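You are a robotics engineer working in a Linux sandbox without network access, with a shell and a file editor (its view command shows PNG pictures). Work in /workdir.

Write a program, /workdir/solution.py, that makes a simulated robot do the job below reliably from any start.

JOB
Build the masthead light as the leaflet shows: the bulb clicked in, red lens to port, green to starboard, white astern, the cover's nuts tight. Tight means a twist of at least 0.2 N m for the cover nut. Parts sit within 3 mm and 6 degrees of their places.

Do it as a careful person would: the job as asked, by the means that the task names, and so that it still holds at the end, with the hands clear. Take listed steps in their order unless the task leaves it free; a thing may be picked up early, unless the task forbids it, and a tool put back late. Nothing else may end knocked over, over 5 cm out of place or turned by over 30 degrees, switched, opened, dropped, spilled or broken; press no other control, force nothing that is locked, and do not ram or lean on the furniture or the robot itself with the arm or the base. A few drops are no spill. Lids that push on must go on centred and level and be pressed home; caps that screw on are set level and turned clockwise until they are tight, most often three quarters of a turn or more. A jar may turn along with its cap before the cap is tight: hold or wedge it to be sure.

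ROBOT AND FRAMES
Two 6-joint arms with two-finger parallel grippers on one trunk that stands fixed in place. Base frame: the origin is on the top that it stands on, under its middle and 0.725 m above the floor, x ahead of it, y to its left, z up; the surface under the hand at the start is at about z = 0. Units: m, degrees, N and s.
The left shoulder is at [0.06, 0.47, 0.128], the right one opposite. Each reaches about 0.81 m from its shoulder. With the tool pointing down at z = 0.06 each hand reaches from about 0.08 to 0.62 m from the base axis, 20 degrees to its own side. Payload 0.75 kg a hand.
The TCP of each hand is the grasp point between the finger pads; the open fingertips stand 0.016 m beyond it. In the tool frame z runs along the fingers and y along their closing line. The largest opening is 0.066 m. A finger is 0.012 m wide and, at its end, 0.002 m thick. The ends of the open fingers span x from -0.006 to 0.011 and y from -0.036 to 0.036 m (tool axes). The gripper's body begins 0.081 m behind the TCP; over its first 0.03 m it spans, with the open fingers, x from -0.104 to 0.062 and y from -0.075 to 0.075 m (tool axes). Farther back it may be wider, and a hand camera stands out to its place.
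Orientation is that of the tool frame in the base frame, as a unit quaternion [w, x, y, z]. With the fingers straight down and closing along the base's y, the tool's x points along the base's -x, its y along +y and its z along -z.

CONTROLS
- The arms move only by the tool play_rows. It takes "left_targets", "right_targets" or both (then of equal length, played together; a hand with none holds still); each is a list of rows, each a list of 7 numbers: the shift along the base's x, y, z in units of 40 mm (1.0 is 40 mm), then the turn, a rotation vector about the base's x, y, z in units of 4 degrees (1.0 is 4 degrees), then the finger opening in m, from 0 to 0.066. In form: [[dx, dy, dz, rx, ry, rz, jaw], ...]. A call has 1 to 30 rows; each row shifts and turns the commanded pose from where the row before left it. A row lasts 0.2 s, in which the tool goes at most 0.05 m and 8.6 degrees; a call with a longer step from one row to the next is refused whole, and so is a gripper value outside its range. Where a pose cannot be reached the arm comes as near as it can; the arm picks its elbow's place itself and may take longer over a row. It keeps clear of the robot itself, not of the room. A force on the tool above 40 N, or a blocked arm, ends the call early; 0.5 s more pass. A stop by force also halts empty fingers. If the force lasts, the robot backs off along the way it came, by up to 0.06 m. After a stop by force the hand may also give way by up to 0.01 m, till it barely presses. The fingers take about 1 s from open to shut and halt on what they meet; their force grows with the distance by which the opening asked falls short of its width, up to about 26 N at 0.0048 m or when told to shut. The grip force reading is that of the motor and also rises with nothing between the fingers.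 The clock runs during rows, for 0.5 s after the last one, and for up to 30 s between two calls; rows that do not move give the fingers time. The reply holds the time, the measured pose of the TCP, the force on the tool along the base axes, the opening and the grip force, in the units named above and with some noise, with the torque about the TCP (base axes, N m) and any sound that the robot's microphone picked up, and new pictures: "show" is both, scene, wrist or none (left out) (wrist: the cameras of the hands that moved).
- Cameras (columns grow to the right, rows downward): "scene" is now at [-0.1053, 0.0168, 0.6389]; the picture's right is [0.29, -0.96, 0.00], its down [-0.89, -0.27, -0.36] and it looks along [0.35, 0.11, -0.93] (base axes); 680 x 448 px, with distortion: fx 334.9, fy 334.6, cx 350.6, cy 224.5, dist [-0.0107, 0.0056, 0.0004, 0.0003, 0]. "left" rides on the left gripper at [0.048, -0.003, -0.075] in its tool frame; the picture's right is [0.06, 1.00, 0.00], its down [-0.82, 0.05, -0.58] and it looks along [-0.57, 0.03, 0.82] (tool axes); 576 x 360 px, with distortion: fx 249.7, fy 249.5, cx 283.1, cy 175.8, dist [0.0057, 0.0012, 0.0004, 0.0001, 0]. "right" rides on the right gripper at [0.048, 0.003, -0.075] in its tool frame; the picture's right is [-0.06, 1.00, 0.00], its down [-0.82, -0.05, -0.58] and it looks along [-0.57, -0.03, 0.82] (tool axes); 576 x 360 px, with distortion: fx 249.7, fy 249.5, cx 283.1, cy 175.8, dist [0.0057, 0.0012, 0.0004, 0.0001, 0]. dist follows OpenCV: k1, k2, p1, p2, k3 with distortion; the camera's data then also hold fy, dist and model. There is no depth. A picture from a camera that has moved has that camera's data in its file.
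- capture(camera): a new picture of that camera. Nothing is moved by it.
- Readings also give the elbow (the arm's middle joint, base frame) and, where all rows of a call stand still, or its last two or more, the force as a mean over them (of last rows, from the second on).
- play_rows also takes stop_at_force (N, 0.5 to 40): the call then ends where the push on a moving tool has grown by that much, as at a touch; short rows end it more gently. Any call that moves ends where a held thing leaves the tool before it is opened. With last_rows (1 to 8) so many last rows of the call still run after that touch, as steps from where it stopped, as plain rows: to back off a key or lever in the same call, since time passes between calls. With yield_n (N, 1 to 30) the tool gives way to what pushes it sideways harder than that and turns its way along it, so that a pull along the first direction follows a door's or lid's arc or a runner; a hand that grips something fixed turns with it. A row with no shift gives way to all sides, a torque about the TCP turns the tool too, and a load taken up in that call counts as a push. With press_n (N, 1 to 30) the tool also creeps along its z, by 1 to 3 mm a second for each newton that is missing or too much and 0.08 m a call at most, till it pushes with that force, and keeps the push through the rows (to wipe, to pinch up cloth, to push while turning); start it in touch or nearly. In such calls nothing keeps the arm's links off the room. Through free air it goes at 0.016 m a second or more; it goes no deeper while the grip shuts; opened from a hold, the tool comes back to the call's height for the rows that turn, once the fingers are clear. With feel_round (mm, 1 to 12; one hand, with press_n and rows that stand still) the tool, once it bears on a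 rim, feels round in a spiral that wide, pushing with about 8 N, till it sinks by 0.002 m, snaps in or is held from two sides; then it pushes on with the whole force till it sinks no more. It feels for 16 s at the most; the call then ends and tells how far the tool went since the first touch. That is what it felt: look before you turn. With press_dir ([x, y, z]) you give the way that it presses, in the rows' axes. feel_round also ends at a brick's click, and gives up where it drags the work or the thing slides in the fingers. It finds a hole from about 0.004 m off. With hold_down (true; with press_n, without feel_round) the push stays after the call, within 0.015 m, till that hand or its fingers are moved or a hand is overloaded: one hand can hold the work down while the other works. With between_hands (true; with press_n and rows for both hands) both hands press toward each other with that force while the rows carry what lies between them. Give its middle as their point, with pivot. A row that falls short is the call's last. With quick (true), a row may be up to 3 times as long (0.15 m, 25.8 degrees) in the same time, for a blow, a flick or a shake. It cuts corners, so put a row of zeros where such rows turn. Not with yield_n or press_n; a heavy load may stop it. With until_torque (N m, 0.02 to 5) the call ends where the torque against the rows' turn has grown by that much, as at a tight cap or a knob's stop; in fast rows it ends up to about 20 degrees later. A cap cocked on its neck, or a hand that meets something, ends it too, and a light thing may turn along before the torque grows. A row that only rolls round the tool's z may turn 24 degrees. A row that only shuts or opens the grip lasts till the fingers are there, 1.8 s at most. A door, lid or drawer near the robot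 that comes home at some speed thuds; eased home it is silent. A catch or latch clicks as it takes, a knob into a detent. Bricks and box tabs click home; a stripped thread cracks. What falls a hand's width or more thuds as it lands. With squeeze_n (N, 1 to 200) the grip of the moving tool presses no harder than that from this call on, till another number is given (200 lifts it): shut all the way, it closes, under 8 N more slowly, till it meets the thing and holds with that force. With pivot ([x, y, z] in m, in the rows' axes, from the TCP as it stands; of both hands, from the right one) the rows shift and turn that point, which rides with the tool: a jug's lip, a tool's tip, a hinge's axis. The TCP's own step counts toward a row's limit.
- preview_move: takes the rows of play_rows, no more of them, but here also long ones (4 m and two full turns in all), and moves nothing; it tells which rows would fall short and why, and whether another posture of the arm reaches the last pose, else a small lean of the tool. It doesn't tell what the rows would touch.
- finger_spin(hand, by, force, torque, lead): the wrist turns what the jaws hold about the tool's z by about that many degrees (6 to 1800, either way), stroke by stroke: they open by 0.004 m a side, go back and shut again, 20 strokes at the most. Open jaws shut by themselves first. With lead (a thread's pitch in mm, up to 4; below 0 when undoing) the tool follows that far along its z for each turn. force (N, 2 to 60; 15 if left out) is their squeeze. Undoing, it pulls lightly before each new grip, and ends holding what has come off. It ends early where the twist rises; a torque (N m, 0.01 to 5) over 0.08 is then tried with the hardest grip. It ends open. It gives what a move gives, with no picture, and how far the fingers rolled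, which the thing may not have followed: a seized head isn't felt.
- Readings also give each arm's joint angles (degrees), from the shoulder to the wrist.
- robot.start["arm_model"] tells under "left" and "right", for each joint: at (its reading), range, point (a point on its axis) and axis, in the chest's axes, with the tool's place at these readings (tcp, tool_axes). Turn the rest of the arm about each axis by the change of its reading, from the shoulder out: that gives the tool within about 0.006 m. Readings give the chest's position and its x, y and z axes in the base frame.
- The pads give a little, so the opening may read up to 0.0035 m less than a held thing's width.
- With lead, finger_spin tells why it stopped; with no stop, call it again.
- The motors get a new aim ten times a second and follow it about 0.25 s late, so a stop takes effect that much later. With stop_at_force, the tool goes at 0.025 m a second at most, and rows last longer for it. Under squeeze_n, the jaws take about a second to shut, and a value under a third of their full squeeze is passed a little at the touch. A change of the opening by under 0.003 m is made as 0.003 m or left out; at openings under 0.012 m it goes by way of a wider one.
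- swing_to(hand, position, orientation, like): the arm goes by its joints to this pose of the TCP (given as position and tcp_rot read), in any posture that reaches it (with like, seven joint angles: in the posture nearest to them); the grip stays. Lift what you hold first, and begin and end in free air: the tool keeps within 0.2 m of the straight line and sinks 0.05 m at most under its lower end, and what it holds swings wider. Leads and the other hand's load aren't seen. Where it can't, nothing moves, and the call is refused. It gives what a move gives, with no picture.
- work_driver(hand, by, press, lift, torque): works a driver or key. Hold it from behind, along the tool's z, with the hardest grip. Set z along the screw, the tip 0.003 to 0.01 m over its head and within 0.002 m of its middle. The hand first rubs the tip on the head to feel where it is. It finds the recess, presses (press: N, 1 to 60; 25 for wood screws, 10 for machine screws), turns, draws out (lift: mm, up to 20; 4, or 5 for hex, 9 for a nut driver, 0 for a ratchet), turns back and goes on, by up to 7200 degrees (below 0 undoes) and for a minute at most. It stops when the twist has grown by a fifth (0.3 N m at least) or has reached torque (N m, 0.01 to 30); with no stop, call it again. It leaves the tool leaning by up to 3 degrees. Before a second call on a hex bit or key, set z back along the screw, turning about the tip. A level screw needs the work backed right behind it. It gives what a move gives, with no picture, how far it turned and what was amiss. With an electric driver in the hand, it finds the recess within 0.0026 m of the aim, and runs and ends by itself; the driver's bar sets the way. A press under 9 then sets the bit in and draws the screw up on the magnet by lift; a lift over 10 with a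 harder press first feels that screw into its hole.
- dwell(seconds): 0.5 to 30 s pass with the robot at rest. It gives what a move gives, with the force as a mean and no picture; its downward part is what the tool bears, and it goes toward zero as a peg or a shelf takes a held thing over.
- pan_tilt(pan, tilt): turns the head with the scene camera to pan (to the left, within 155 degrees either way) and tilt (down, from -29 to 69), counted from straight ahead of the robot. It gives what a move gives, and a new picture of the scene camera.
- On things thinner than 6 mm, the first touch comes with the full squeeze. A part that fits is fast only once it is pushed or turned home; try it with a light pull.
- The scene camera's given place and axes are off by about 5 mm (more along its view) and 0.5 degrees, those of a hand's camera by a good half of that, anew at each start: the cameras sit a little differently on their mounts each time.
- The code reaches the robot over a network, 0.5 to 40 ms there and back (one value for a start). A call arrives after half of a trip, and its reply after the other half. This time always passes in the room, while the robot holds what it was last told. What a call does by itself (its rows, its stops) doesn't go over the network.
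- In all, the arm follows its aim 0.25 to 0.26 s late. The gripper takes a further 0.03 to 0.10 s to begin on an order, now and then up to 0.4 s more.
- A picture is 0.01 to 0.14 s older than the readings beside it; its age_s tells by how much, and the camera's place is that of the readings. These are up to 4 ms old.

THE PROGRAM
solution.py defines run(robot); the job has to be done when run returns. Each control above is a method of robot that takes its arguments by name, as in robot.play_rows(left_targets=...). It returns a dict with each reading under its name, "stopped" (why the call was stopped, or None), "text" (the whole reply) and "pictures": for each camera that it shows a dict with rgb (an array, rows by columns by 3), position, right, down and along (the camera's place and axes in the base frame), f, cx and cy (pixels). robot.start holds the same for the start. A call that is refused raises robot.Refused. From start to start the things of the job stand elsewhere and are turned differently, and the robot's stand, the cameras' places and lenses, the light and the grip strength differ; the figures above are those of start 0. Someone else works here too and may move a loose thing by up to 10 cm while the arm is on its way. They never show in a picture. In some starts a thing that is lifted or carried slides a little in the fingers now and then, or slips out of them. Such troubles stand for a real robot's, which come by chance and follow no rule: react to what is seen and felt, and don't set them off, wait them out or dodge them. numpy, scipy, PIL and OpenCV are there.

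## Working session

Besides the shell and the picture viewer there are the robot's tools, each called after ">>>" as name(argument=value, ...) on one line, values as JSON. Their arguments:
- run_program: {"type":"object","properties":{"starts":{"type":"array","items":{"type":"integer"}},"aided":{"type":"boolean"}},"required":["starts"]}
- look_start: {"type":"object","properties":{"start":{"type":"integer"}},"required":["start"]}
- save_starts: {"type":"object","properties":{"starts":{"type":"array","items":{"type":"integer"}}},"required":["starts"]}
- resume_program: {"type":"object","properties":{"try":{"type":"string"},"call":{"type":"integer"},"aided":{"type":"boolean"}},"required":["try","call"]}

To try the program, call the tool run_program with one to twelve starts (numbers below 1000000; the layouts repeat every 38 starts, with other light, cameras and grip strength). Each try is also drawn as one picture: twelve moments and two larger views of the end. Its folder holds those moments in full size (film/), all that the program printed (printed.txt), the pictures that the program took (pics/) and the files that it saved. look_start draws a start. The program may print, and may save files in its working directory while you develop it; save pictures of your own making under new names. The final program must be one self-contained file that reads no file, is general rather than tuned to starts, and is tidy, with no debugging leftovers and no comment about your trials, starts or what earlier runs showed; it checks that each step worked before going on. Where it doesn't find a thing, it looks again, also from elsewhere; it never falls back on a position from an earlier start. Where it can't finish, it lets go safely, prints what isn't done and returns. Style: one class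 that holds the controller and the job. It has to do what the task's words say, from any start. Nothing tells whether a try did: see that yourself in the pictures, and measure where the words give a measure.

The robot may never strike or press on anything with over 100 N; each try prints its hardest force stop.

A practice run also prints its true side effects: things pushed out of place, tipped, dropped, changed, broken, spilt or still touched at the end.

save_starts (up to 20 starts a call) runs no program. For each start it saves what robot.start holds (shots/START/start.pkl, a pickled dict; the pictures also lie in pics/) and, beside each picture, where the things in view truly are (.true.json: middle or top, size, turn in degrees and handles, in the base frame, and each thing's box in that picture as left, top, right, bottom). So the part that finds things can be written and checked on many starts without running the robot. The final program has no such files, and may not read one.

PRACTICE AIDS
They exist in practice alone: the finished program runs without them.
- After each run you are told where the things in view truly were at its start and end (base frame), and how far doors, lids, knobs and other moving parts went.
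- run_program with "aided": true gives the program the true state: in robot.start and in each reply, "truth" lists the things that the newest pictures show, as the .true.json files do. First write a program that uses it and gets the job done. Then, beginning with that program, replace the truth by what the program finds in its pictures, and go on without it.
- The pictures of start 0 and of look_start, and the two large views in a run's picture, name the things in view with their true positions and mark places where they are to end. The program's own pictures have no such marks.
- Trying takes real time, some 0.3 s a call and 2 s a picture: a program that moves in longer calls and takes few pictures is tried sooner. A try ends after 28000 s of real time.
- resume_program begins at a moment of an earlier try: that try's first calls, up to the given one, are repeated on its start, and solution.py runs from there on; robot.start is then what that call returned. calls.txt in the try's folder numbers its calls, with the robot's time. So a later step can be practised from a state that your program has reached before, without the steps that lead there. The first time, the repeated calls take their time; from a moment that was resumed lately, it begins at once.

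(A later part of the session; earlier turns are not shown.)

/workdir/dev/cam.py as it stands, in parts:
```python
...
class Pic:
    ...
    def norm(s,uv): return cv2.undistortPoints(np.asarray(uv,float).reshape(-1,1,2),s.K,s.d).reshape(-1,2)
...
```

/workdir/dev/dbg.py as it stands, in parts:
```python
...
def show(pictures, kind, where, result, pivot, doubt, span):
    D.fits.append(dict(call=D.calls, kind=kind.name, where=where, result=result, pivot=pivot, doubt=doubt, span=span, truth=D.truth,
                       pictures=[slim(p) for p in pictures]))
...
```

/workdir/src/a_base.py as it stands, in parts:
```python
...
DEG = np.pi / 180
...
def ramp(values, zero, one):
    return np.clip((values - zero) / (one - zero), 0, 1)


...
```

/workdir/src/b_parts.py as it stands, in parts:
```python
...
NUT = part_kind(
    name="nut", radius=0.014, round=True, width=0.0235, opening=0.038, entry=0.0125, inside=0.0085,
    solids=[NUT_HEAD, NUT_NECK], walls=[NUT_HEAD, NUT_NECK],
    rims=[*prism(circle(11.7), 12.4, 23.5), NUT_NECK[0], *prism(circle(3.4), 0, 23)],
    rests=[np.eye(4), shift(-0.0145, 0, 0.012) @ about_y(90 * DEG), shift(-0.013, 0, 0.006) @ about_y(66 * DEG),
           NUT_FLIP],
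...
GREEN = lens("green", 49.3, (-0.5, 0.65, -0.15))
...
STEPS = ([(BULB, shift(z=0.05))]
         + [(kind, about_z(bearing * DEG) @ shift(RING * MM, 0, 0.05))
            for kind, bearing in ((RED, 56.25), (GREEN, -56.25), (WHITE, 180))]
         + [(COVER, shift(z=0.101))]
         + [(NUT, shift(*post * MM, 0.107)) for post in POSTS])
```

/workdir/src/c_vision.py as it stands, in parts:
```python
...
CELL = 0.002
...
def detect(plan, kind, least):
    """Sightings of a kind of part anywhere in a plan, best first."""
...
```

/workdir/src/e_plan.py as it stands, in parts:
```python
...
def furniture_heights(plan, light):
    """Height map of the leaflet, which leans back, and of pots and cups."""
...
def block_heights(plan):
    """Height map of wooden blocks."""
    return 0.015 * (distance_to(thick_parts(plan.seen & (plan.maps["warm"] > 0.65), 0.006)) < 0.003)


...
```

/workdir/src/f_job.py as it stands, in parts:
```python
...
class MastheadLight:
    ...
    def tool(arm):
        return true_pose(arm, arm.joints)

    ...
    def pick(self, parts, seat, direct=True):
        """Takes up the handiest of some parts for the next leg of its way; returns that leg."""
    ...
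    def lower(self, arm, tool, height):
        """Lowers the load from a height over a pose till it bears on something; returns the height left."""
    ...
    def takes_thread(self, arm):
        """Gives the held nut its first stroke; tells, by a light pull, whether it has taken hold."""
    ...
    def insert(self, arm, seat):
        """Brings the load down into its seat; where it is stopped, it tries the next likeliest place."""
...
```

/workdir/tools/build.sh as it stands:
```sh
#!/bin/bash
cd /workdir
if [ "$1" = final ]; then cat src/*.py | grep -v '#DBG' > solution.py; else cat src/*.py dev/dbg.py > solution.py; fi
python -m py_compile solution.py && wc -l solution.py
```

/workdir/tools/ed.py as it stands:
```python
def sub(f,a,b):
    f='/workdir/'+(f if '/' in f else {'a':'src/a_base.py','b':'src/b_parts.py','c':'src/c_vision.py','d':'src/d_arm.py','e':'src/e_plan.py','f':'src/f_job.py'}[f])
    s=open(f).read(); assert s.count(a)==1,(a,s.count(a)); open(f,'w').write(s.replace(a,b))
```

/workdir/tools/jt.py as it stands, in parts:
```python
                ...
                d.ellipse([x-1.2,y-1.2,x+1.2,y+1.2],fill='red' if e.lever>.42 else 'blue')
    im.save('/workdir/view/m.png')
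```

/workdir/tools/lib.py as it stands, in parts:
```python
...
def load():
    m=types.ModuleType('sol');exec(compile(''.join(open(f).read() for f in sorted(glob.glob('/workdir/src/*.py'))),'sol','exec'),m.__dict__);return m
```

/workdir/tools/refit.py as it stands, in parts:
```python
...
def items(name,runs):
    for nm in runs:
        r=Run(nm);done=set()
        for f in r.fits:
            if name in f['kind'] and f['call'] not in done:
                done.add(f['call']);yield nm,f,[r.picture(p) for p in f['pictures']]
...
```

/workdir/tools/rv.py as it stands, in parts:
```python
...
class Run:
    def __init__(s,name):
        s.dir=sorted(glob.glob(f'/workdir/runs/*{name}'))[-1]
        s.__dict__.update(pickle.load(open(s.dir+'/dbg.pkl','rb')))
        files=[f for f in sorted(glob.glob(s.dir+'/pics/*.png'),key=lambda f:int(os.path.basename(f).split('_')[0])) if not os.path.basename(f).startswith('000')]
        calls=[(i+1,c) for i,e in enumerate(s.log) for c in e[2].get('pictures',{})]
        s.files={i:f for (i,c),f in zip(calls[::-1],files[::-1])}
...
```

```bash
cd /workdir && cp -r src src_035 && python - <<'E'
import sys; sys.path.insert(0,'tools')
from ed import sub
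sub('c','''    peaks = (blobs == ndimage.maximum_filter(blobs, round(1.5 * kind.radius / CELL))) & (blobs > max(0.02, 0.15 * blobs.max()))
''','''    peaks = blobs == ndimage.maximum_filter(blobs, round(1.5 * kind.radius / CELL))
    peaks &= blobs > max(0.02, 0.15 * blobs.max())
''')
sub('d','''        options.append((np.sum((miss - slopes @ step) ** 2) + jerk @ (used * (0.07 * DEG) ** 2 + 0.003 * step ** 2), step))
''','''        effort = jerk @ (used * (0.07 * DEG) ** 2 + 0.003 * step ** 2)
        options.append((np.sum((miss - slopes @ step) ** 2) + effort, step))
''')
sub('f','''            found = [part for part in (detect(plan, kind, 0.45) if wanted else [])
                     if part.score > 0.45 + 0.25 * ramp(norm(part.spot - self.light.spot), 0.4, 0.5)
                     and not any(other.kind is kind and norm(other.first_seen - part.spot) < 0.01 for other in self.phantoms)]
''','''            mistaken = [part.first_seen for part in self.phantoms if part.kind is kind]
            found = [part for part in (detect(plan, kind, 0.45) if wanted else [])
                     if part.score > 0.45 + 0.25 * ramp(norm(part.spot - self.light.spot), 0.4, 0.5)
                     and all(norm(spot - part.spot) >= 0.01 for spot in mistaken)]
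''')
sub('f','''                fixtures = np.maximum(fixtures, furniture_heights(plan, self.light) if kind is GREEN else block_heights(plan))
''','''                heights = furniture_heights(plan, self.light) if kind is GREEN else block_heights(plan)
                fixtures = np.maximum(fixtures, heights)
''')
sub('f','''            if self.lower(arm, tool, part.kind.entry) < part.kind.inside and (part.kind is not NUT or self.takes_thread(arm)):
''','''            entered = self.lower(arm, tool, part.kind.entry) < part.kind.inside
            if entered and (part.kind is not NUT or self.takes_thread(arm)):
''')
sub('f','''                leg = self.pick([part], next(self.light.pose @ seat for kind, seat in STEPS if kind is part.kind), False)
''','''                own_seat = next(place for other, place in STEPS if other is part.kind)
                leg = self.pick([part], self.light.pose @ own_seat, direct=False)
''')
E
sed -n 245,256p src/c_vision.py; tail -c 300 src/c_vision.py | cat -A | tail -4; head -3 src/d_arm.py | cat -A
```

```text
    motions = np.array([motion for motion in (*np.diag(doubt), spin) if motion.any()])
    large = np.any(abs(motions) > doubts(1, 1.5), 1)
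    starts = [None] + [size * step for step in np.eye(len(motions))[large] for size in (-2.6, -1.3, 1.3, 2.6)]
    if kind.axis:
        starts += [side * size * np.eye(len(motions))[-1] for size in (3.7, 4.8, 5.9, 7) for side in (-1, 1)]
    fits = [fit(pictures, lambda eye: outline(kind, eye), kind.tint, where, pivot, motions, span, start)
            for start in starts]
    best = max(fits, key=lambda result: result[1] - 0.012 * norm(result[2]))[:2]
    if 'D' in globals(): show(pictures, kind, where, best, pivot, doubt, span)  #DBG
    return best


its.append((*measure([picture], kind.fallen if lying else kind, where, pivot,$
                                      doubts((3, 3, 0), (0, 0, 7 * lying))), guess.score))$
    where, support, score = max(fits, key=lambda entry: entry[1] + 0.2 * entry[2])$
    return resting(kind, where, score), support$
$
# ----------------------------------------------------------------------- arm$
$
```

```bash
cd /workdir && python - <<'E'
import sys; sys.path.insert(0,'tools')
from ed import sub
sub('c','''    best = max(fits, key=lambda result: result[1] - 0.012 * norm(result[2]))[:2]
    if 'D' in globals(): show(pictures, kind, where, best, pivot, doubt, span)  #DBG
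    return best
''','''    if 'D' in globals(): show(pictures, kind, where, max(fits, key=lambda result: result[1] - 0.012 * norm(result[2]))[:2], pivot, doubt, span)  #DBG
    return max(fits, key=lambda result: result[1] - 0.012 * norm(result[2]))[:2]
''')
E
echo >> src/c_vision.py; tools/build.sh final; awk 'length>120{print FILENAME": "FNR": "length}' solution.py; grep -n -B3 '^# -----' solution.py | grep -v '^--' | cut -c1-90; python - <<'E'
import ast,re,collections
src=open('/workdir/solution.py').read()
t=ast.parse(src)
names=collections.Counter(re.findall(r'[A-Za-z_]\w*',src))
for n in ast.walk(t):
    if isinstance(n,(ast.FunctionDef,ast.ClassDef)) and names[n.name]<2: print('unused def',n.name)
    if isinstance(n,ast.FunctionDef):
        st={x.id for x in ast.walk(n) if isinstance(x,ast.Name) and isinstance(x.ctx,ast.Store)}|{a.arg for a in n.args.args}
        ld={x.id for x in ast.walk(n) if isinstance(x,ast.Name) and isinstance(x.ctx,ast.Load)}
        if st-ld-{'_'}: print(n.name,'unused',st-ld-{'_'})
for n in t.body:
    if isinstance(n,ast.Assign):
        for x in n.targets:
            if isinstance(x,ast.Name) and names[x.id]<2: print('unused const',x.id)
    if isinstance(n,(ast.Import,ast.ImportFrom)):
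        for a in n.names:
            if names[(a.asname or a.name)]<2: print('unused import',a.name)
E
```

```text
1421 solution.py
23-UP = np.array([0.0, 0.0, 1.0])
24-
25-
26:# ------------------------------------------------------------------ geometry
107-    return np.array([rim(outline, low), rim(outline, high)])
108-
109-
110:# --------------------------------------------------------------------- parts
216-         + [(NUT, shift(*post * MM, 0.107)) for post in POSTS])
217-
218-
219:# -------------------------------------------------------------------- vision
484-    return resting(kind, where, score), support
485-
486-
487:# ----------------------------------------------------------------------- arm
588-    return min(options, key=lambda option: option[0])[1], abs(miss).max()
589-
590-
591:# --------------------------------------------------------------- calibration
680-    return np.median(counts) > 40 and counts[-1] > 20
681-
682-
683:# ------------------------------------------------------------------ planning
797-    return Record(cost=total.min(), part=part, arm=arms[arm], grasp=kind.grasps[grasp]
798-
799-
800:# ------------------------------------------------------------------- the job
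unused def __init__
above unused {'self'}
unused const STUD_TOP
```

```bash
cd /workdir && grep -n STUD_TOP src/*.py dev/*.py tools/*.py | head; python - <<'E'
import sys; sys.path.insert(0,'tools')
from ed import sub
sub('b','STUD_TOP = 0.116\n','')
sub('f','''    def above(self, arm, tool, height):
''','''    @staticmethod
    def above(arm, tool, height):
''')
E
tools/build.sh final; grep -n -i -E "dbg|truth|open\(|pickle|start [0-9]" solution.py
```

```text
src/b_parts.py:54:STUD_TOP = 0.116
1421 solution.py
```

>>> run_program(starts=[82,83,84,86,87,88])

```text
start 82: the program ran to its end; ended at 1489 s after 1054 calls; force stops 0; side effects: none; picture: runs/036_start82/film.png
truly, at the start (base frame, m): red lens middle [0.133, 0.084, 0.025], turned -174.0 degrees; green lens middle [0.165, 0.268, 0.025], turned -134.0 degrees; white lens middle [0.264, 0.209, 0.025], turned 46.0 degrees; light cover middle [0.395, -0.229, 0.01], turned -139.0 degrees; led bulb middle [0.271, 0.369, 0.022], turned -177.0 degrees; cover nut middle [0.372, -0.09, 0.012], turned 100.0 degrees; cover nut middle [0.278, -0.115, 0.012], turned 46.0 degrees; cover nut middle [0.255, -0.338, 0.012], turned 177.0 degrees; bulb block middle [0.295, 0.396, 0.007], turned -53.0 degrees; liner cup middle [0.248, -0.47, 0.033], turned -90.0 degrees; catch pot middle [0.328, -0.63, 0.043], turned -90.0 degrees; leaflet middle [0.58, 0.115, 0.133], turned -91.0 degrees; leaflet middle [0.595, -0.67, 0.133], turned -90.0 degrees
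truly, at the end (base frame, m): white lens middle [0.297, 0.05, 0.075], turned 180.0 degrees; light cover middle [0.329, 0.051, 0.11], turned -90.0 degrees; cover nut middle [0.312, 0.089, 0.118], turned 21.0 degrees; cover nut middle [0.312, 0.011, 0.118], turned -4.0 degrees; cover nut middle [0.371, 0.05, 0.118], turned 162.0 degrees; liner cup middle [0.248, -0.47, 0.033], turned -90.0 degrees; bulb block middle [0.295, 0.396, 0.007], turned -53.0 degrees; catch pot middle [0.328, -0.63, 0.043], turned -90.0 degrees; leaflet middle [0.595, -0.67, 0.133], turned -90.0 degrees
Trying to fit the cover: the cover is not where it was seen.
The masthead light is built.

start 83: the program ran to its end; ended at 1480 s after 1075 calls; force stops 0; side effects: none; picture: runs/036_start83/film.png
truly, at the start (base frame, m): red lens middle [0.204, 0.512, 0.025], turned -22.0 degrees; green lens middle [0.348, 0.296, 0.025], turned 152.0 degrees; white lens middle [0.203, 0.084, 0.025], turned -162.0 degrees; light cover middle [0.291, -0.074, 0.01], turned 3.0 degrees; led bulb middle [0.165, 0.305, 0.022], turned 118.0 degrees; cover nut middle [0.351, 0.194, 0.012], turned -176.0 degrees; cover nut middle [0.518, -0.139, 0.012], turned -16.0 degrees; cover nut middle [0.193, 0.01, 0.012], turned 85.0 degrees; liner cup middle [0.248, -0.42, 0.033], turned -90.0 degrees; catch pot middle [0.328, -0.58, 0.043], turned -90.0 degrees; bulb block middle [0.378, 0.42, 0.007], turned -90.0 degrees; leaflet middle [0.595, -0.62, 0.133], turned -90.0 degrees; rim seal middle [0.248, -0.78, 0.007], turned -90.0 degrees
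truly, at the end (base frame, m): white lens middle [0.297, 0.099, 0.075], turned 180.0 degrees; light cover middle [0.329, 0.099, 0.11], turned -90.0 degrees; cover nut middle [0.312, 0.139, 0.118], turned -16.0 degrees; cover nut middle [0.312, 0.061, 0.118], turned -123.0 degrees; cover nut middle [0.371, 0.1, 0.118], turned 9.0 degrees; liner cup middle [0.248, -0.42, 0.033], turned -90.0 degrees; catch pot middle [0.328, -0.58, 0.043], turned -90.0 degrees; bulb block middle [0.378, 0.42, 0.007], turned -90.0 degrees; leaflet middle [0.595, -0.62, 0.133], turned -90.0 degrees; rim seal middle [0.248, -0.78, 0.007], turned -90.0 degrees; pot lid middle [0.413, -0.78, 0.017], turned -90.0 degrees
The masthead light is built.

start 84: the program ran to its end; ended at 1383 s after 964 calls; force stops 0; side effects: none; picture: runs/036_start84/film.png
truly, at the start (base frame, m): red lens middle [0.097, 0.112, 0.025], turned -52.0 degrees; green lens middle [0.09, 0.225, 0.025], turned 6.0 degrees; white lens middle [0.287, 0.314, 0.025], turned 43.0 degrees; light cover middle [0.378, -0.064, 0.01], turned 38.0 degrees; led bulb middle [0.454, 0.336, 0.022], turned -127.0 degrees; cover nut middle [0.335, -0.22, 0.012], turned 57.0 degrees; cover nut middle [0.205, 0.007, 0.012], turned 10.0 degrees; cover nut middle [0.266, 0.175, 0.012], turned -68.0 degrees; liner cup middle [0.298, -0.42, 0.033], turned -90.0 degrees; bulb block middle [0.428, 0.42, 0.007], turned -90.0 degrees; catch pot middle [0.378, -0.58, 0.043], turned -90.0 degrees; leaflet middle [0.645, -0.62, 0.133], turned -90.0 degrees; rim seal middle [0.298, -0.78, 0.007], turned -90.0 degrees
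truly, at the end (base frame, m): white lens middle [0.347, 0.099, 0.075], turned 180.0 degrees; light cover middle [0.379, 0.099, 0.11], turned -90.0 degrees; cover nut middle [0.362, 0.139, 0.118], turned 45.0 degrees; cover nut middle [0.421, 0.1, 0.118], turned -60.0 degrees; cover nut middle [0.362, 0.061, 0.118], turned -47.0 degrees; liner cup middle [0.298, -0.42, 0.033], turned -90.0 degrees; catch pot middle [0.378, -0.58, 0.043], turned -90.0 degrees; bulb block middle [0.428, 0.42, 0.007], turned -90.0 degrees; rim seal middle [0.298, -0.78, 0.007], turned -90.0 degrees; leaflet middle [0.645, -0.62, 0.133], turned -90.0 degrees; pot lid middle [0.463, -0.78, 0.017], turned -90.0 degrees
The masthead light is built.

start 86: the program ran to its end; ended at 1523 s after 1055 calls; force stops 0; side effects: none; picture: runs/036_start86/film.png
truly, at the start (base frame, m): red lens middle [0.146, 0.04, 0.025], turned -172.0 degrees; green lens middle [0.284, 0.352, 0.025], turned -115.0 degrees; white lens middle [0.311, 0.229, 0.025], turned -110.0 degrees; light cover middle [0.129, -0.169, 0.01], turned 4.0 degrees; led bulb middle [0.411, 0.187, 0.022], turned -154.0 degrees; cover nut middle [0.332, -0.145, 0.012], turned -105.0 degrees; cover nut middle [0.357, -0.082, 0.012], turned 99.0 degrees; cover nut middle [0.417, -0.218, 0.012], turned -137.0 degrees; bulb block middle [0.378, 0.37, 0.007], turned -90.0 degrees; leaflet middle [0.573, 0.126, 0.133], turned -90.0 degrees
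truly, at the end (base frame, m): white lens middle [0.296, 0.049, 0.075], turned -179.0 degrees; light cover middle [0.328, 0.05, 0.11], turned -90.0 degrees; cover nut middle [0.37, 0.05, 0.118], turned -151.0 degrees; cover nut middle [0.312, 0.011, 0.118], turned -12.0 degrees; cover nut middle [0.312, 0.089, 0.118], turned 84.0 degrees; liner cup middle [0.248, -0.47, 0.033], turned -90.0 degrees; bulb block middle [0.378, 0.37, 0.007], turned -90.0 degrees; catch pot middle [0.328, -0.63, 0.043], turned -90.0 degrees; leaflet middle [0.595, -0.67, 0.133], turned -90.0 degrees
The masthead light is built.

start 87: the program ran to its end; ended at 1387 s after 978 calls; force stops 0; side effects: none; picture: runs/036_start87/film.png
truly, at the start (base frame, m): red lens middle [0.185, 0.261, 0.025], turned 170.0 degrees; green lens middle [0.516, 0.329, 0.025], turned -80.0 degrees; white lens middle [0.206, 0.377, 0.025], turned -145.0 degrees; light cover middle [0.322, -0.224, 0.01], turned -35.0 degrees; led bulb middle [0.187, 0.133, 0.022], turned -117.0 degrees; cover nut middle [0.137, -0.012, 0.012], turned 0.0 degrees; cover nut middle [0.411, -0.08, 0.012], turned 100.0 degrees; cover nut middle [0.225, -0.011, 0.012], turned 149.0 degrees; liner cup middle [0.248, -0.47, 0.033], turned -90.0 degrees; bulb block middle [0.378, 0.37, 0.007], turned -90.0 degrees; catch pot middle [0.328, -0.63, 0.043], turned -90.0 degrees; leaflet middle [0.595, -0.67, 0.133], turned -90.0 degrees
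truly, at the end (base frame, m): white lens middle [0.296, 0.049, 0.075], turned -179.0 degrees; light cover middle [0.329, 0.049, 0.11], turned -90.0 degrees; cover nut middle [0.371, 0.05, 0.118], turned -80.0 degrees; cover nut middle [0.312, 0.089, 0.118], turned 51.0 degrees; cover nut middle [0.312, 0.011, 0.118], turned 165.0 degrees; liner cup middle [0.248, -0.47, 0.033], turned -90.0 degrees; bulb block middle [0.378, 0.37, 0.007], turned -90.0 degrees; catch pot middle [0.328, -0.63, 0.043], turned -90.0 degrees; leaflet middle [0.595, -0.67, 0.133], turned -90.0 degrees
The masthead light is built.

start 88: the program ran to its end; ended at 1559 s after 1086 calls; force stops 0; side effects: none; picture: runs/036_start88/film.png
truly, at the start (base frame, m): red lens middle [0.202, 0.263, 0.025], turned -178.0 degrees; green lens middle [0.074, 0.188, 0.025], turned 68.0 degrees; white lens middle [0.156, 0.359, 0.025], turned -49.0 degrees; light cover middle [0.326, -0.122, 0.01], turned -125.0 degrees; led bulb middle [0.34, 0.227, 0.022], turned 64.0 degrees; cover nut middle [0.194, -0.084, 0.012], turned 55.0 degrees; cover nut middle [0.01, -0.108, 0.012], turned -46.0 degrees; cover nut middle [0.163, -0.161, 0.012], turned -171.0 degrees; bulb block middle [0.328, 0.42, 0.007], turned -90.0 degrees; leaflet middle [0.545, -0.62, 0.133], turned -90.0 degrees; catch pot middle [0.278, -0.58, 0.043], turned -90.0 degrees; liner cup middle [0.198, -0.42, 0.033], turned -90.0 degrees; pot lid middle [0.363, -0.78, 0.017], turned -90.0 degrees
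truly, at the end (base frame, m): white lens middle [0.246, 0.099, 0.075], turned -180.0 degrees; light cover middle [0.278, 0.1, 0.11], turned -89.0 degrees; cover nut middle [0.32, 0.1, 0.118], turned -18.0 degrees; cover nut middle [0.262, 0.139, 0.118], turned 54.0 degrees; cover nut middle [0.262, 0.061, 0.118], turned -51.0 degrees; liner cup middle [0.198, -0.42, 0.033], turned -90.0 degrees; bulb block middle [0.328, 0.42, 0.007], turned -90.0 degrees; catch pot middle [0.278, -0.58, 0.043], turned -90.0 degrees; leaflet middle [0.545, -0.62, 0.133], turned -90.0 degrees; pot lid middle [0.363, -0.78, 0.017], turned -90.0 degrees; rim seal middle [0.198, -0.78, 0.007], turned -90.0 degrees
Trying to fit the white lens: the white lens is not in the fingers.
The masthead light is built.
```

View /workdir/runs/036_start88/film.png

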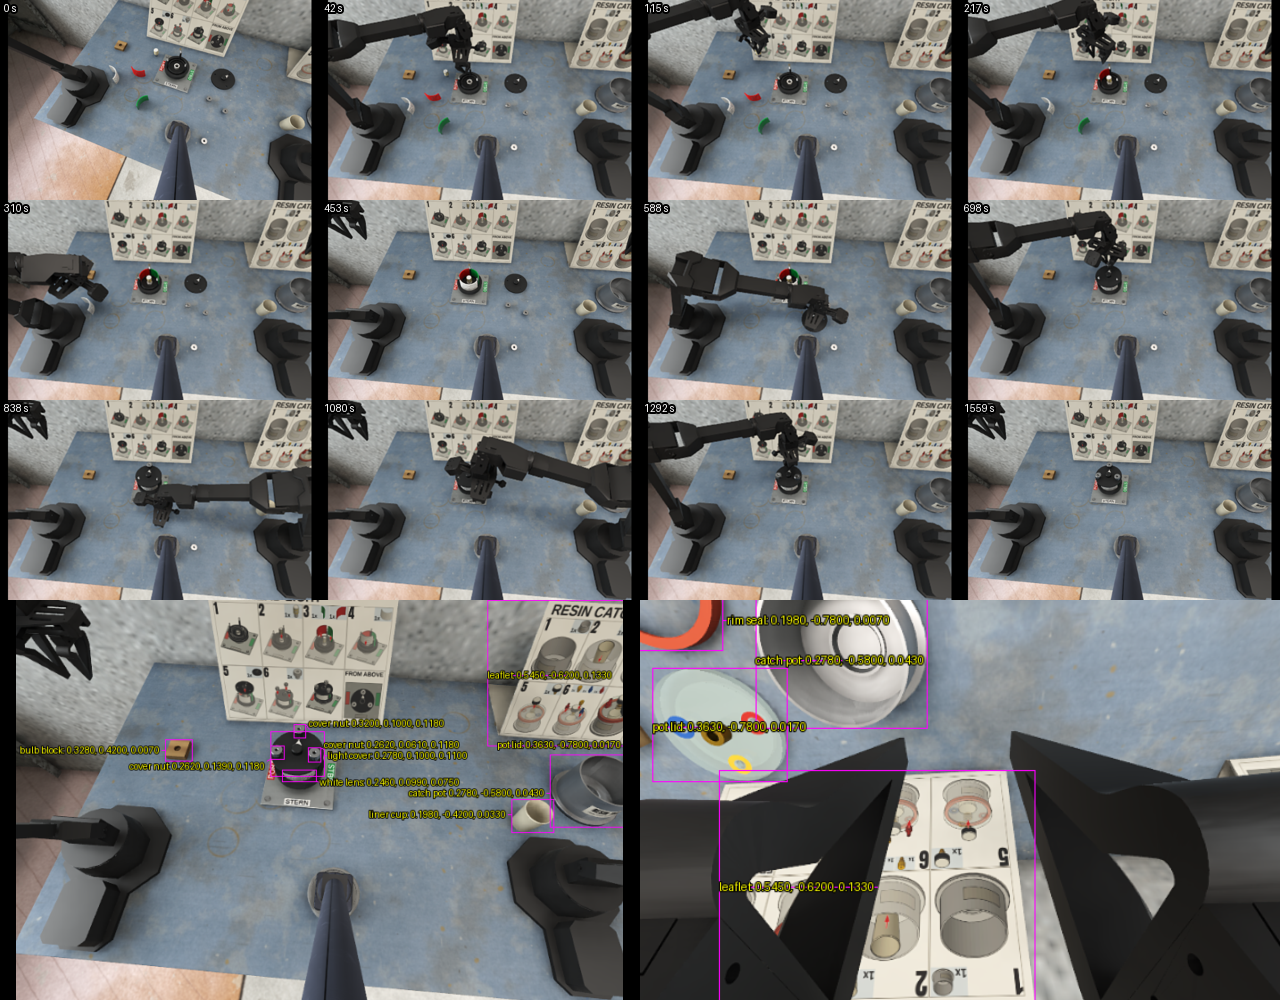

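```bash
cd /workdir; ls runs/036_start88 runs/036_start88/film; ls runs/036_start88/pics | wc -l; ls runs/036_start88/pics | sed -n 1,12p; sed -n 1,8p runs/036_start88/calls.txt | cut -c1-250; cat runs/036_start88/printed.txt
```

```text
runs/036_start88:
calls.txt
film
film.png
pics
printed.txt
solution.py

runs/036_start88/film:
00_0s.png
01_42s.png
02_115s.png
03_217s.png
04_310s.png
05_453s.png
06_588s.png
07_698s.png
08_838s.png
09_1080s.png
10_1292s.png
11_1559s.png
228
000_left.json
000_left.png
000_right.json
000_right.png
000_scene.json
000_scene.png
008_scene.json
008_scene.png
009_scene.json
009_scene.png
010_scene.json
010_scene.png
1 0.8 s swing_to
2 1.9 s play_rows
3 2.7 s swing_to
4 3.4 s swing_to
5 4.8 s play_rows
6 5.5 s swing_to
7 6.8 s pan_tilt
8 6.8 s capture
Trying to fit the white lens: the white lens is not in the fingers.
The masthead light is built.
```

```bash
cd /workdir && cat > tools/span.py <<'E'
"""span.py RUN t0 t1 [cols]: sheet of the pictures that an unaided try took between two robot times"""
import sys,glob,cv2,numpy as np
d=glob.glob('/workdir/runs/'+sys.argv[1])[0];t0,t1=map(float,sys.argv[2:4]);cols=int(sys.argv[4]) if len(sys.argv)>4 else 3
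T={int(l.split()[0]):float(l.split()[1]) for l in open(d+'/calls.txt') if l.split()[0].isdigit()}
ims=[]
for f in sorted(glob.glob(d+'/pics/*.png'),key=lambda f:int(f.split('/')[-1].split('_')[0])):
    n=int(f.split('/')[-1].split('_')[0])
    if n in T and t0<=T[n]<=t1:
        im=cv2.resize(cv2.imread(f),(576,360));cv2.putText(im,f'{n} {T[n]:.0f}s',(4,18),0,.6,(0,255,255),2);ims.append(im)
while len(ims)%cols: ims.append(np.zeros_like(ims[0]))
cv2.imwrite('/workdir/view/m.png',np.vstack([np.hstack(ims[i:i+cols]) for i in range(0,len(ims),cols)]));print(len(ims))
E
ls runs/036_start88/pics/*.png | sed 's/.*\///' | sort -n | tr '\n' ' '; awk '$2>295 && $2<400' runs/036_start88/calls.txt | grep -v play_rows | tr '\n' ';'
```

```text
000_left.png 000_right.png 000_scene.png 008_scene.png 009_scene.png 010_scene.png 017_left.png 020_left.png 024_left.png 027_left.png 031_left.png 034_left.png 038_left.png 041_left.png 045_left.png 048_left.png 052_left.png 055_left.png 060_scene.png 066_left.png 071_left.png 079_left.png 085_left.png 089_left.png 111_left.png 117_scene.png 123_left.png 129_left.png 136_left.png 142_left.png 147_left.png 160_left.png 170_left.png 176_scene.png 182_left.png 186_left.png 194_left.png 200_left.png 203_left.png 213_left.png 223_left.png 229_scene.png 254_left.png 257_left.png 271_scene.png 278_left.png 281_left.png 287_left.png 293_left.png 309_scene.png 314_left.png 317_left.png 325_left.png 330_left.png 332_left.png 346_left.png 355_left.png 360_scene.png 362_scene.png 368_right.png 371_right.png 374_right.png 377_right.png 380_right.png 384_right.png 387_right.png 390_right.png 393_right.png 396_right.png 399_right.png 402_right.png 407_right.png 410_right.png 415_right.png 422_right.png 438_scene.png 444_left.png 447_left.png 460_left.png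 466_left.png 469_left.png 479_left.png 489_left.png 494_scene.png 501_left.png 504_left.png 511_left.png 517_left.png 522_left.png 602_left.png 607_scene.png 613_right.png 618_right.png 625_right.png 632_right.png 650_scene.png 657_left.png 660_left.png 666_left.png 672_left.png 676_left.png 762_left.png 767_scene.png 774_right.png 777_right.png 783_right.png 793_right.png 809_scene.png 815_left.png 819_left.png 825_left.png 831_left.png 834_left.png 912_left.png 202 301.1 s preview_move;203 301.1 s preview_move;204 301.3 s preview_move;205 301.5 s preview_move;206 301.7 s preview_move;207 301.9 s preview_move;208 302.1 s preview_move;209 302.3 s preview_move;210 302.6 s preview_move;211 302.7 s preview_move;212 302.9 s preview_move;213 303.1 s preview_move;214 303.4 s preview_move;215 303.6 s preview_move;216 303.8 s preview_move;217 304.0 s preview_move;218 304.3 s preview_move;219 304.5 s preview_move;220 304.7 s preview_move;221 305.0 s preview_move;223 310.8 s swing_to;225 312.1 s capture;228 316.2 s capture;235 326.7 s swing_to;240 336.3 s swing_to;241 336.4 s capture;242 346.5 s preview_move;243 346.5 s preview_move;244 346.8 s preview_move;246 350.5 s swing_to;248 351.9 s capture;250 354.4 s capture;256 363.1 s capture;260 371.4 s swing_to;262 372.7 s capture;271 382.6 s swing_to;276 389.2 s swing_to;277 389.3 s capture;278 396.8 s preview_move;280 399.5 s swing_to;
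```

```bash
cd /workdir && cat > tools/span.py <<'E'
"""span.py RUN n0 n1 [cols]: sheet of the pictures of an unaided try between two picture numbers"""
import sys,glob,cv2,numpy as np
d=glob.glob('/workdir/runs/'+sys.argv[1])[0];t0,t1=map(float,sys.argv[2:4]);cols=int(sys.argv[4]) if len(sys.argv)>4 else 3
ims=[]
for f in sorted(glob.glob(d+'/pics/*.png'),key=lambda f:int(f.split('/')[-1].split('_')[0])):
    n=int(f.split('/')[-1].split('_')[0])
    if t0<=n<=t1:
        im=cv2.resize(cv2.imread(f),(576,360));cv2.putText(im,f'{n}',(4,18),0,.6,(0,255,255),2);ims.append(im)
while len(ims)%cols: ims.append(np.zeros_like(ims[0]))
cv2.imwrite('/workdir/view/m.png',np.vstack([np.hstack(ims[i:i+cols]) for i in range(0,len(ims),cols)]));print(len(ims))
E
python tools/span.py 036_start88 229 309; sed -n 220,262p runs/036_start88/calls.txt | tr '\n' ';'
```

```text
9
220 304.7 s preview_move;221 305.0 s preview_move;222 310.0 s play_rows;223 310.8 s swing_to;224 312.1 s play_rows;225 312.1 s capture;226 315.2 s play_rows;227 316.2 s play_rows;228 316.2 s capture;229 319.2 s play_rows;230 320.8 s play_rows;231 321.7 s play_rows;232 323.3 s play_rows;233 324.2 s play_rows;234 326.0 s play_rows;235 326.7 s swing_to;236 327.7 s play_rows;237 329.0 s play_rows;238 330.6 s play_rows;239 335.6 s play_rows;240 336.3 s swing_to;241 336.4 s capture;242 346.5 s preview_move;243 346.5 s preview_move;244 346.8 s preview_move;245 349.7 s play_rows;246 350.5 s swing_to;247 351.8 s play_rows;248 351.9 s capture;249 354.3 s play_rows;250 354.4 s capture;251 358.1 s play_rows;252 359.1 s play_rows;253 360.6 s play_rows;254 361.6 s play_rows;255 363.1 s play_rows;256 363.1 s capture;257 365.3 s play_rows;258 366.8 s play_rows;259 370.6 s play_rows;260 371.4 s swing_to;261 372.7 s play_rows;262 372.7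 s capture;
```

View /workdir/view/m.png

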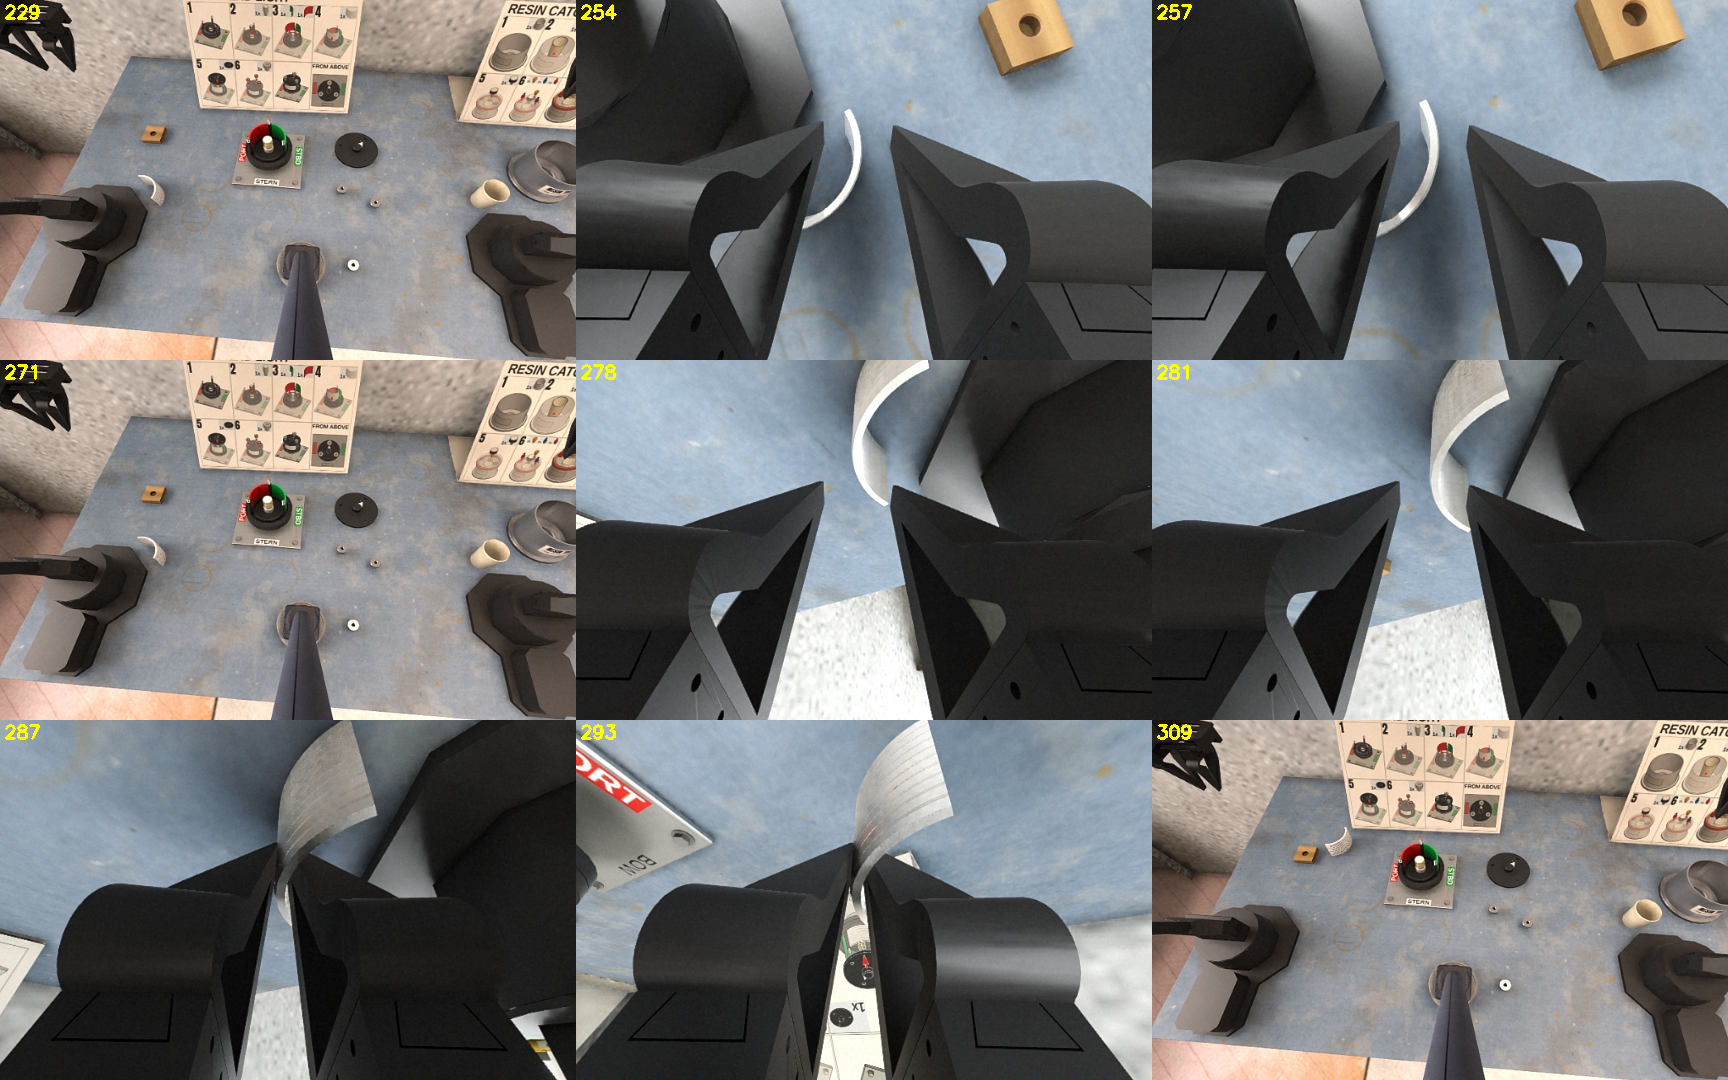

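```bash
cd /workdir && cp solution.py final_036.py && tools/build.sh && cat dev/dbg.py
```

```text
1494 solution.py


# ---- development only
import pickle, time, traceback
np.set_printoptions(precision=2, suppress=True, linewidth=250)
UNIT = np.repeat([MM, DEG], 3)
D = Record(calls=0, reply={}, lines=[], fits=[], log=[], job=None, clock=0, truth=[], pictures={})
def slim(p): return {k: (Record(camera=v.camera, side=v.side) if k == 'arm' and v else v) for k, v in vars(p).items() if k != 'image'}
def forget():
    for k in sorted(D.pictures)[:-45]: D.pictures[k] = Record(**{a: b for a, b in vars(D.pictures[k]).items() if a != 'image'})
def P(T):
    if T is None: return None
    return '(%.1f %.1f %.1f y%.1f t%.1f)' % (*T[:3, 3] / MM, np.arctan2(T[1, 0], T[0, 0]) / DEG, tilt(T) / DEG)
def say(*a):
    D.lines.append('%4d %5.0f ' % (D.calls, D.clock) + ' '.join(str(x) for x in a))
    with open('trace.txt', 'a') as f: f.write(D.lines[-1] + '\n')
def truth(part):
    c = [t for t in D.truth if t['name'].endswith(part.kind.name)]
    if not c: return 'T none'
    t = min(c, key=lambda t: norm(np.array(t['centre']) - part.pose[:3, 3]))
    return 'T %s y%s t%s foot %s' % ([round(v * 1e3) for v in t['centre']], t['yaw'], t['tilt'], t['foot_top_z'][0])
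def show(pictures, kind, where, result, pivot, doubt, span):
    D.fits.append(dict(call=D.calls, kind=kind.name, where=where, result=result, pivot=pivot, doubt=doubt, span=span, truth=D.truth,
                       pictures=[slim(p) for p in pictures]))
MAX_MISHAPS = 7
def mishaps(m):
    say('MISHAP', m, [(t['name'], t['centre'], t['yaw'], t['tilt']) for t in D.truth if t['tilt'] > 8 and 'leaf' not in t['name']]); D.bad = getattr(D, 'bad', 0) + 1
    if D.bad >= MAX_MISHAPS: raise KeyError('enough')
class Spy:
    def __init__(self, robot): self.r = robot; self.start = robot.start; self.Refused = robot.Refused
    def __getattr__(self, name):
        def call(**kw):
            r = getattr(self.r, name)(**kw); D.calls += 1; D.clock = r.get('clock', D.clock); D.truth = r.get('truth', [])
            D.log.append((name, kw, {k: ({c: {a: b for a, b in p.items() if a != 'rgb'} for c, p in v.items()} if k == 'pictures' else v) for k, v in r.items()}))
            if r.get('heard'): say('HEARD', r['heard'])
            if r.get('stopped') and 'until_torque' not in kw: say('STOPPED', r['stopped'][:150])
            return r
        return call
def run(robot):
    job = MastheadLight(Spy(robot))
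    try: job.run()
    except Exception as e: say(traceback.format_exc()[-1500:] if "enough" not in str(e) else "enough"); print(repr(e)[:100])
    finally:
        say('cpu', time.process_time())
        pickle.dump(dict(start=robot.start, log=D.log, fits=D.fits, pics={k: slim(p) for k, p in D.pictures.items()}, light=job.light and job.light.pose, head=job.head,
                         arms=[{k: v for k, v in vars(a).items() if k != 'load'} for a in job.arms]), open('dbg.pkl', 'wb'))
```

>>> run_program(starts=[88], aided=true)

```text
start 88: the program ran to its end; ended at 1461 s after 1040 calls; force stops 0; side effects: none; picture: runs/037_start88/film.png
truly, at the start (base frame, m): red lens middle [0.202, 0.263, 0.025], turned -178.0 degrees; green lens middle [0.074, 0.188, 0.025], turned 68.0 degrees; white lens middle [0.156, 0.359, 0.025], turned -49.0 degrees; light cover middle [0.326, -0.122, 0.01], turned -125.0 degrees; led bulb middle [0.34, 0.227, 0.022], turned 64.0 degrees; cover nut middle [0.194, -0.084, 0.012], turned 55.0 degrees; cover nut middle [0.01, -0.108, 0.012], turned -46.0 degrees; cover nut middle [0.163, -0.161, 0.012], turned -171.0 degrees; bulb block middle [0.328, 0.42, 0.007], turned -90.0 degrees; leaflet middle [0.545, -0.62, 0.133], turned -90.0 degrees; catch pot middle [0.278, -0.58, 0.043], turned -90.0 degrees; liner cup middle [0.198, -0.42, 0.033], turned -90.0 degrees; pot lid middle [0.363, -0.78, 0.017], turned -90.0 degrees
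truly, at the end (base frame, m): red lens middle [0.299, 0.129, 0.075], turned 56.0 degrees; white lens middle [0.246, 0.099, 0.075], turned -180.0 degrees; light cover middle [0.278, 0.099, 0.11], turned -90.0 degrees; cover nut middle [0.321, 0.1, 0.118], turned -23.0 degrees; cover nut middle [0.262, 0.139, 0.118], turned 51.0 degrees; cover nut middle [0.262, 0.061, 0.118], turned 101.0 degrees; liner cup middle [0.198, -0.42, 0.033], turned -90.0 degrees; bulb block middle [0.328, 0.42, 0.007], turned -90.0 degrees; catch pot middle [0.278, -0.58, 0.043], turned -90.0 degrees; leaflet middle [0.545, -0.62, 0.133], turned -90.0 degrees; pot lid middle [0.363, -0.78, 0.017], turned -90.0 degrees; rim seal middle [0.198, -0.78, 0.007], turned -90.0 degrees
Trying to fit the white lens: the white lens is not in the fingers.
The masthead light is built.
```

```bash
cd /workdir && cp final_036.py solution.py; grep -v "fall short" runs/037_start88/trace.txt | grep -B12 -A14 MISHAP | cut -c1-230; grep "fall short" runs/037_start88/trace.txt | head -3 | cut -c1-400; python - <<'E'
import pickle
d=pickle.load(open('/workdir/runs/037_start88/dbg.pkl','rb'))
import re
n=[int(l.split()[0]) for l in open('/workdir/runs/037_start88/trace.txt') if 'MISHAP' in l][0]
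for i in range(n-6,n+3):
    a,k,r=d['log'][i]; print(i+1,a,r.get('left_position'),r.get('left_grip_width'),r.get('left_grip_force'),r.get('left_ft_force'),r.get('left_joint angles'),r['text'][:200] if 'short' in r['text'] else '')
E
```

```text
 174   255 settle [0.4] [ 0.   -0.3   0.2  -0.01 -0.   -0.33] sag [0.03 0.13 0.06]
 179   259 seated support 0.91 [-0.81  0.33  0.    0.    0.   -0.21] T [298, 70, 75] y-56.0 t0 foot 0.05
 184   268 stock cover [(0.91, 0, [334.0, -122.0]), (0.6, 0, [550.0, -60.0]), (0.51, 0, [12.0, 2.0]), (0.47, 0, [118.0, 456.0]), (0.47, 0, [534.0, 308.0])]
 184   268 stock white lens [(0.71, 0, [166.0, 352.0])]
 184   268 stock nut [(0.89, 0, [170.0, -162.0]), (0.88, 0, [202.0, -84.0]), (0.79, 0, [16.0, -110.0]), (0.54, 90, [458.0, -92.0]), (0.5, 0, [298.0, 384.0])]
 206   268 leg white lens left cost 3.93 grasp (175.3 361.7 42.7 y68.0 t140.0) stop (140.0 234.0 0.0 y-30.0 t0.0)
 210   286 inspect white lens score 0.78 support 0.75 (168.0 352.5 0.0 y-48.6 t0.0) T [156, 359, 25] y-49.0 t0 foot 0.0
 212   290 settle [2.9, 1.1] [-0.6   0.91  0.29 -0.36  0.02 -0.3 ] sag [-0.07  0.09  0.14]
 213   290 inspect white lens score 0.62 support 0.69 (168.5 352.6 0.0 y-47.8 t0.0) T [156, 359, 25] y-49.0 t0 foot 0.0
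 214   293 settle [1.2] [ 0.16  0.37 -1.17 -0.06  0.26  0.05] sag [ 0.11 -0.    0.07]
 216   295 settle [1.1, 1.2] [ 0.1  -0.45  1.05 -0.19 -0.39  0.08] sag [0.23 0.31 0.08]
 218   298 grip 0.0068 [ 0.04  0.61 -1.14 -0.32  0.   -0.69]
 218   298 MISHAP the white lens is not in the fingers []
 222   302 settle [0.2] [-0.2  -0.09 -0.   -0.06 -0.23  0.18] sag [0.16 0.31 0.07]
 227   310 stock cover [(0.91, 0, [334.0, -122.0]), (0.6, 0, [550.0, -60.0]), (0.51, 0, [12.0, 2.0]), (0.49, 0, [118.0, 456.0]), (0.47, 0, [534.0, 308.0])]
 227   310 stock white lens [(0.72, 0, [164.0, 350.0])]
 227   310 stock nut [(0.89, 0, [170.0, -162.0]), (0.88, 0, [202.0, -84.0]), (0.8, 0, [16.0, -110.0]), (0.54, 90, [458.0, -92.0]), (0.52, 0, [298.0, 384.0]), (0.46, 90, [440.0, 314.0])]
 228   310 leg white lens left cost 3.43 grasp (162.1 348.2 46.0 y-136.0 t150.0) stop (360.0 320.0 0.0 y-120.0 t0.0)
 232   323 inspect white lens score 0.66 support 0.52 (167.7 352.4 0.0 y-44.4 t0.0) T [154, 358, 25] y-44.0 t0 foot 0.0
 234   326 settle [2.6, 0.1] [ 0.11 -0.03  0.   -0.39  0.11 -0.39] sag [0.15 0.19 0.24]
 235   326 inspect white lens score 0.48 support 0.54 (166.8 351.2 0.0 y-43.7 t0.0) T [154, 358, 25] y-44.0 t0 foot 0.0
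 236   329 settle [0.7] [ 0.11  0.32 -0.56 -0.03  0.08 -0.02] sag [0.23 0.19 0.17]
 238   332 settle [1.3, 0.8] [-0.19 -0.52 -0.52 -0.19 -0.21  0.09] sag [0.02 0.13 0.12]
 240   334 grip 0.004 [ 0.41 -0.79  0.36  0.28 -0.21 -0.25]
 241   334 load support 0.83 0.83 [ 0.12  0.58  0.36 -1.45  0.97 -1.26] (166.8 352.0 -0.3 y-41.9 t1.0) T [153, 357, 25] y-40.0 t1 foot 0.0
 247   344 load support 0.73 0.73 [-0.02  0.41  0.03 -0.29 -0.14  0.22] (360.5 319.8 46.1 y-120.0 t0.8) T [359, 328, 72] y-119.0 t1 foot 0.046
 249   347 settle [1.9, 1.1] [ 0.11  0.64 -0.85  0.03  0.18  0.05] sag [ 0.11 -0.22  0.4 ]
 185   268 left hand would fall short: row 9 (row 9: the arm would meet the robot's body; short by 0.017 m and 2.0 degrees; no clear posture reaches the last pose from here; it does with the tool turned by [12.0, 9.0, 0.0] degrees about the base axes)
 186   268 left hand would fall short: row 9 (row 9: the arm would meet the robot's body; short by 0.017 m and 8.0 degrees; no clear posture reaches the last pose from here; it does with the tool turned by [12.0, 9.0, 0.0] degrees about the base axes)
 187   268 left hand would fall short: row 9 (row 9: the arm would meet the robot's body; short by 0.021 m and 4.0 degrees; no clear posture reaches the last pose from here; it does with the tool turned by [11.0, 9.0, -5.0] degrees about the base axes)
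213 capture None None None None None 
214 play_rows [0.175, 0.3606, 0.0566] 0.0282 0.0 [-0.8, -1.9, 4.1] [73.9, -4.3, 0.0, 142.2, -24.4, 76.9, -25.3] 
215 play_rows [0.1744, 0.3605, 0.0426] 0.0282 0.1 [-1.0, -2.2, 3.6] [73.9, -1.6, 0.0, 143.0, -24.6, 73.7, -24.0] 
216 play_rows [0.175, 0.3613, 0.0423] 0.0282 0.1 [0.9, -2.4, -3.4] [73.5, -1.6, 0.0, 143.0, -24.5, 73.7, -24.9] 
217 play_rows [0.1751, 0.3614, 0.0423] 0.0282 0.0 [0.3, -2.7, -2.3] [73.4, -1.6, 0.0, 143.0, -24.5, 73.7, -25.0] 
218 play_rows [0.1753, 0.3615, 0.0424] 0.0068 30.5 [-0.8, -2.2, 2.3] [73.3, -1.6, 0.0, 143.0, -24.5, 73.7, -25.4] 
219 play_rows [0.1753, 0.3615, 0.0424] 0.0068 30.2 [-0.4, -2.2, 3.4] [73.3, -1.6, 0.0, 143.0, -24.5, 73.7, -25.4] 
220 play_rows [0.1754, 0.3615, 0.0424] 0.0276 0.1 [-0.6, 0.6, 2.0] [73.3, -1.6, 0.0, 143.0, -24.5, 73.7, -25.5] 
221 swing_to [0.1755, 0.3616, 0.0424] 0.0276 0.0 [0.5, -3.0, -2.3] [73.2, -1.6, 0.0, 143.0, -24.5, 73.7, -25.6] 
```

```bash
cd /workdir && python - <<'E'
import glob,re,collections
W=collections.defaultdict(list)
for f in sorted(glob.glob('runs/0[23]*/trace.txt')):
    if f<'runs/020': continue
    last=None
    for l in open(f):
        m=re.search(r' leg (\w+ lens) (\w+) cost \S+ grasp \(\S+ \S+ \S+ y\S+ t([\d.]+)\)',l)
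        if m: last=(m[1],round(180-float(m[3])))
        elif ' leg ' in l: last=None
        m=re.search(r' grip ([\d.]+)',l)
        if m and last: W[last[1]].append(round(float(m[1])*1e3,1)); last=None
for k in sorted(W): print(k,len(W[k]),sorted(collections.Counter(W[k]).items()))
E
```

```text
0 225 [(2.9, 1), (3.0, 5), (3.1, 7), (3.2, 69), (3.3, 30), (3.4, 72), (3.5, 33), (3.6, 6), (3.7, 2)]
10 2 [(3.6, 2)]
20 3 [(3.8, 1), (4.0, 2)]
30 3 [(4.0, 1), (4.6, 1), (4.7, 1)]
40 1 [(6.8, 1)]
```

```bash
cd /workdir && python - <<'E'
import sys; sys.path.insert(0,'tools')
from ed import sub
sub('f','''    @staticmethod
    def check_grip(arm, kind):
        if abs(arm.width - kind.width) > 0.0025:
''','''    def check_grip(self, arm, kind):
        if not -0.0025 < arm.width - kind.width < 0.004:  # leaning fingers bridge a lens's curve and read more
            arm.barred.append(self.tool(arm))
''')
E
tools/build.sh
```

```text
1494 solution.py
```

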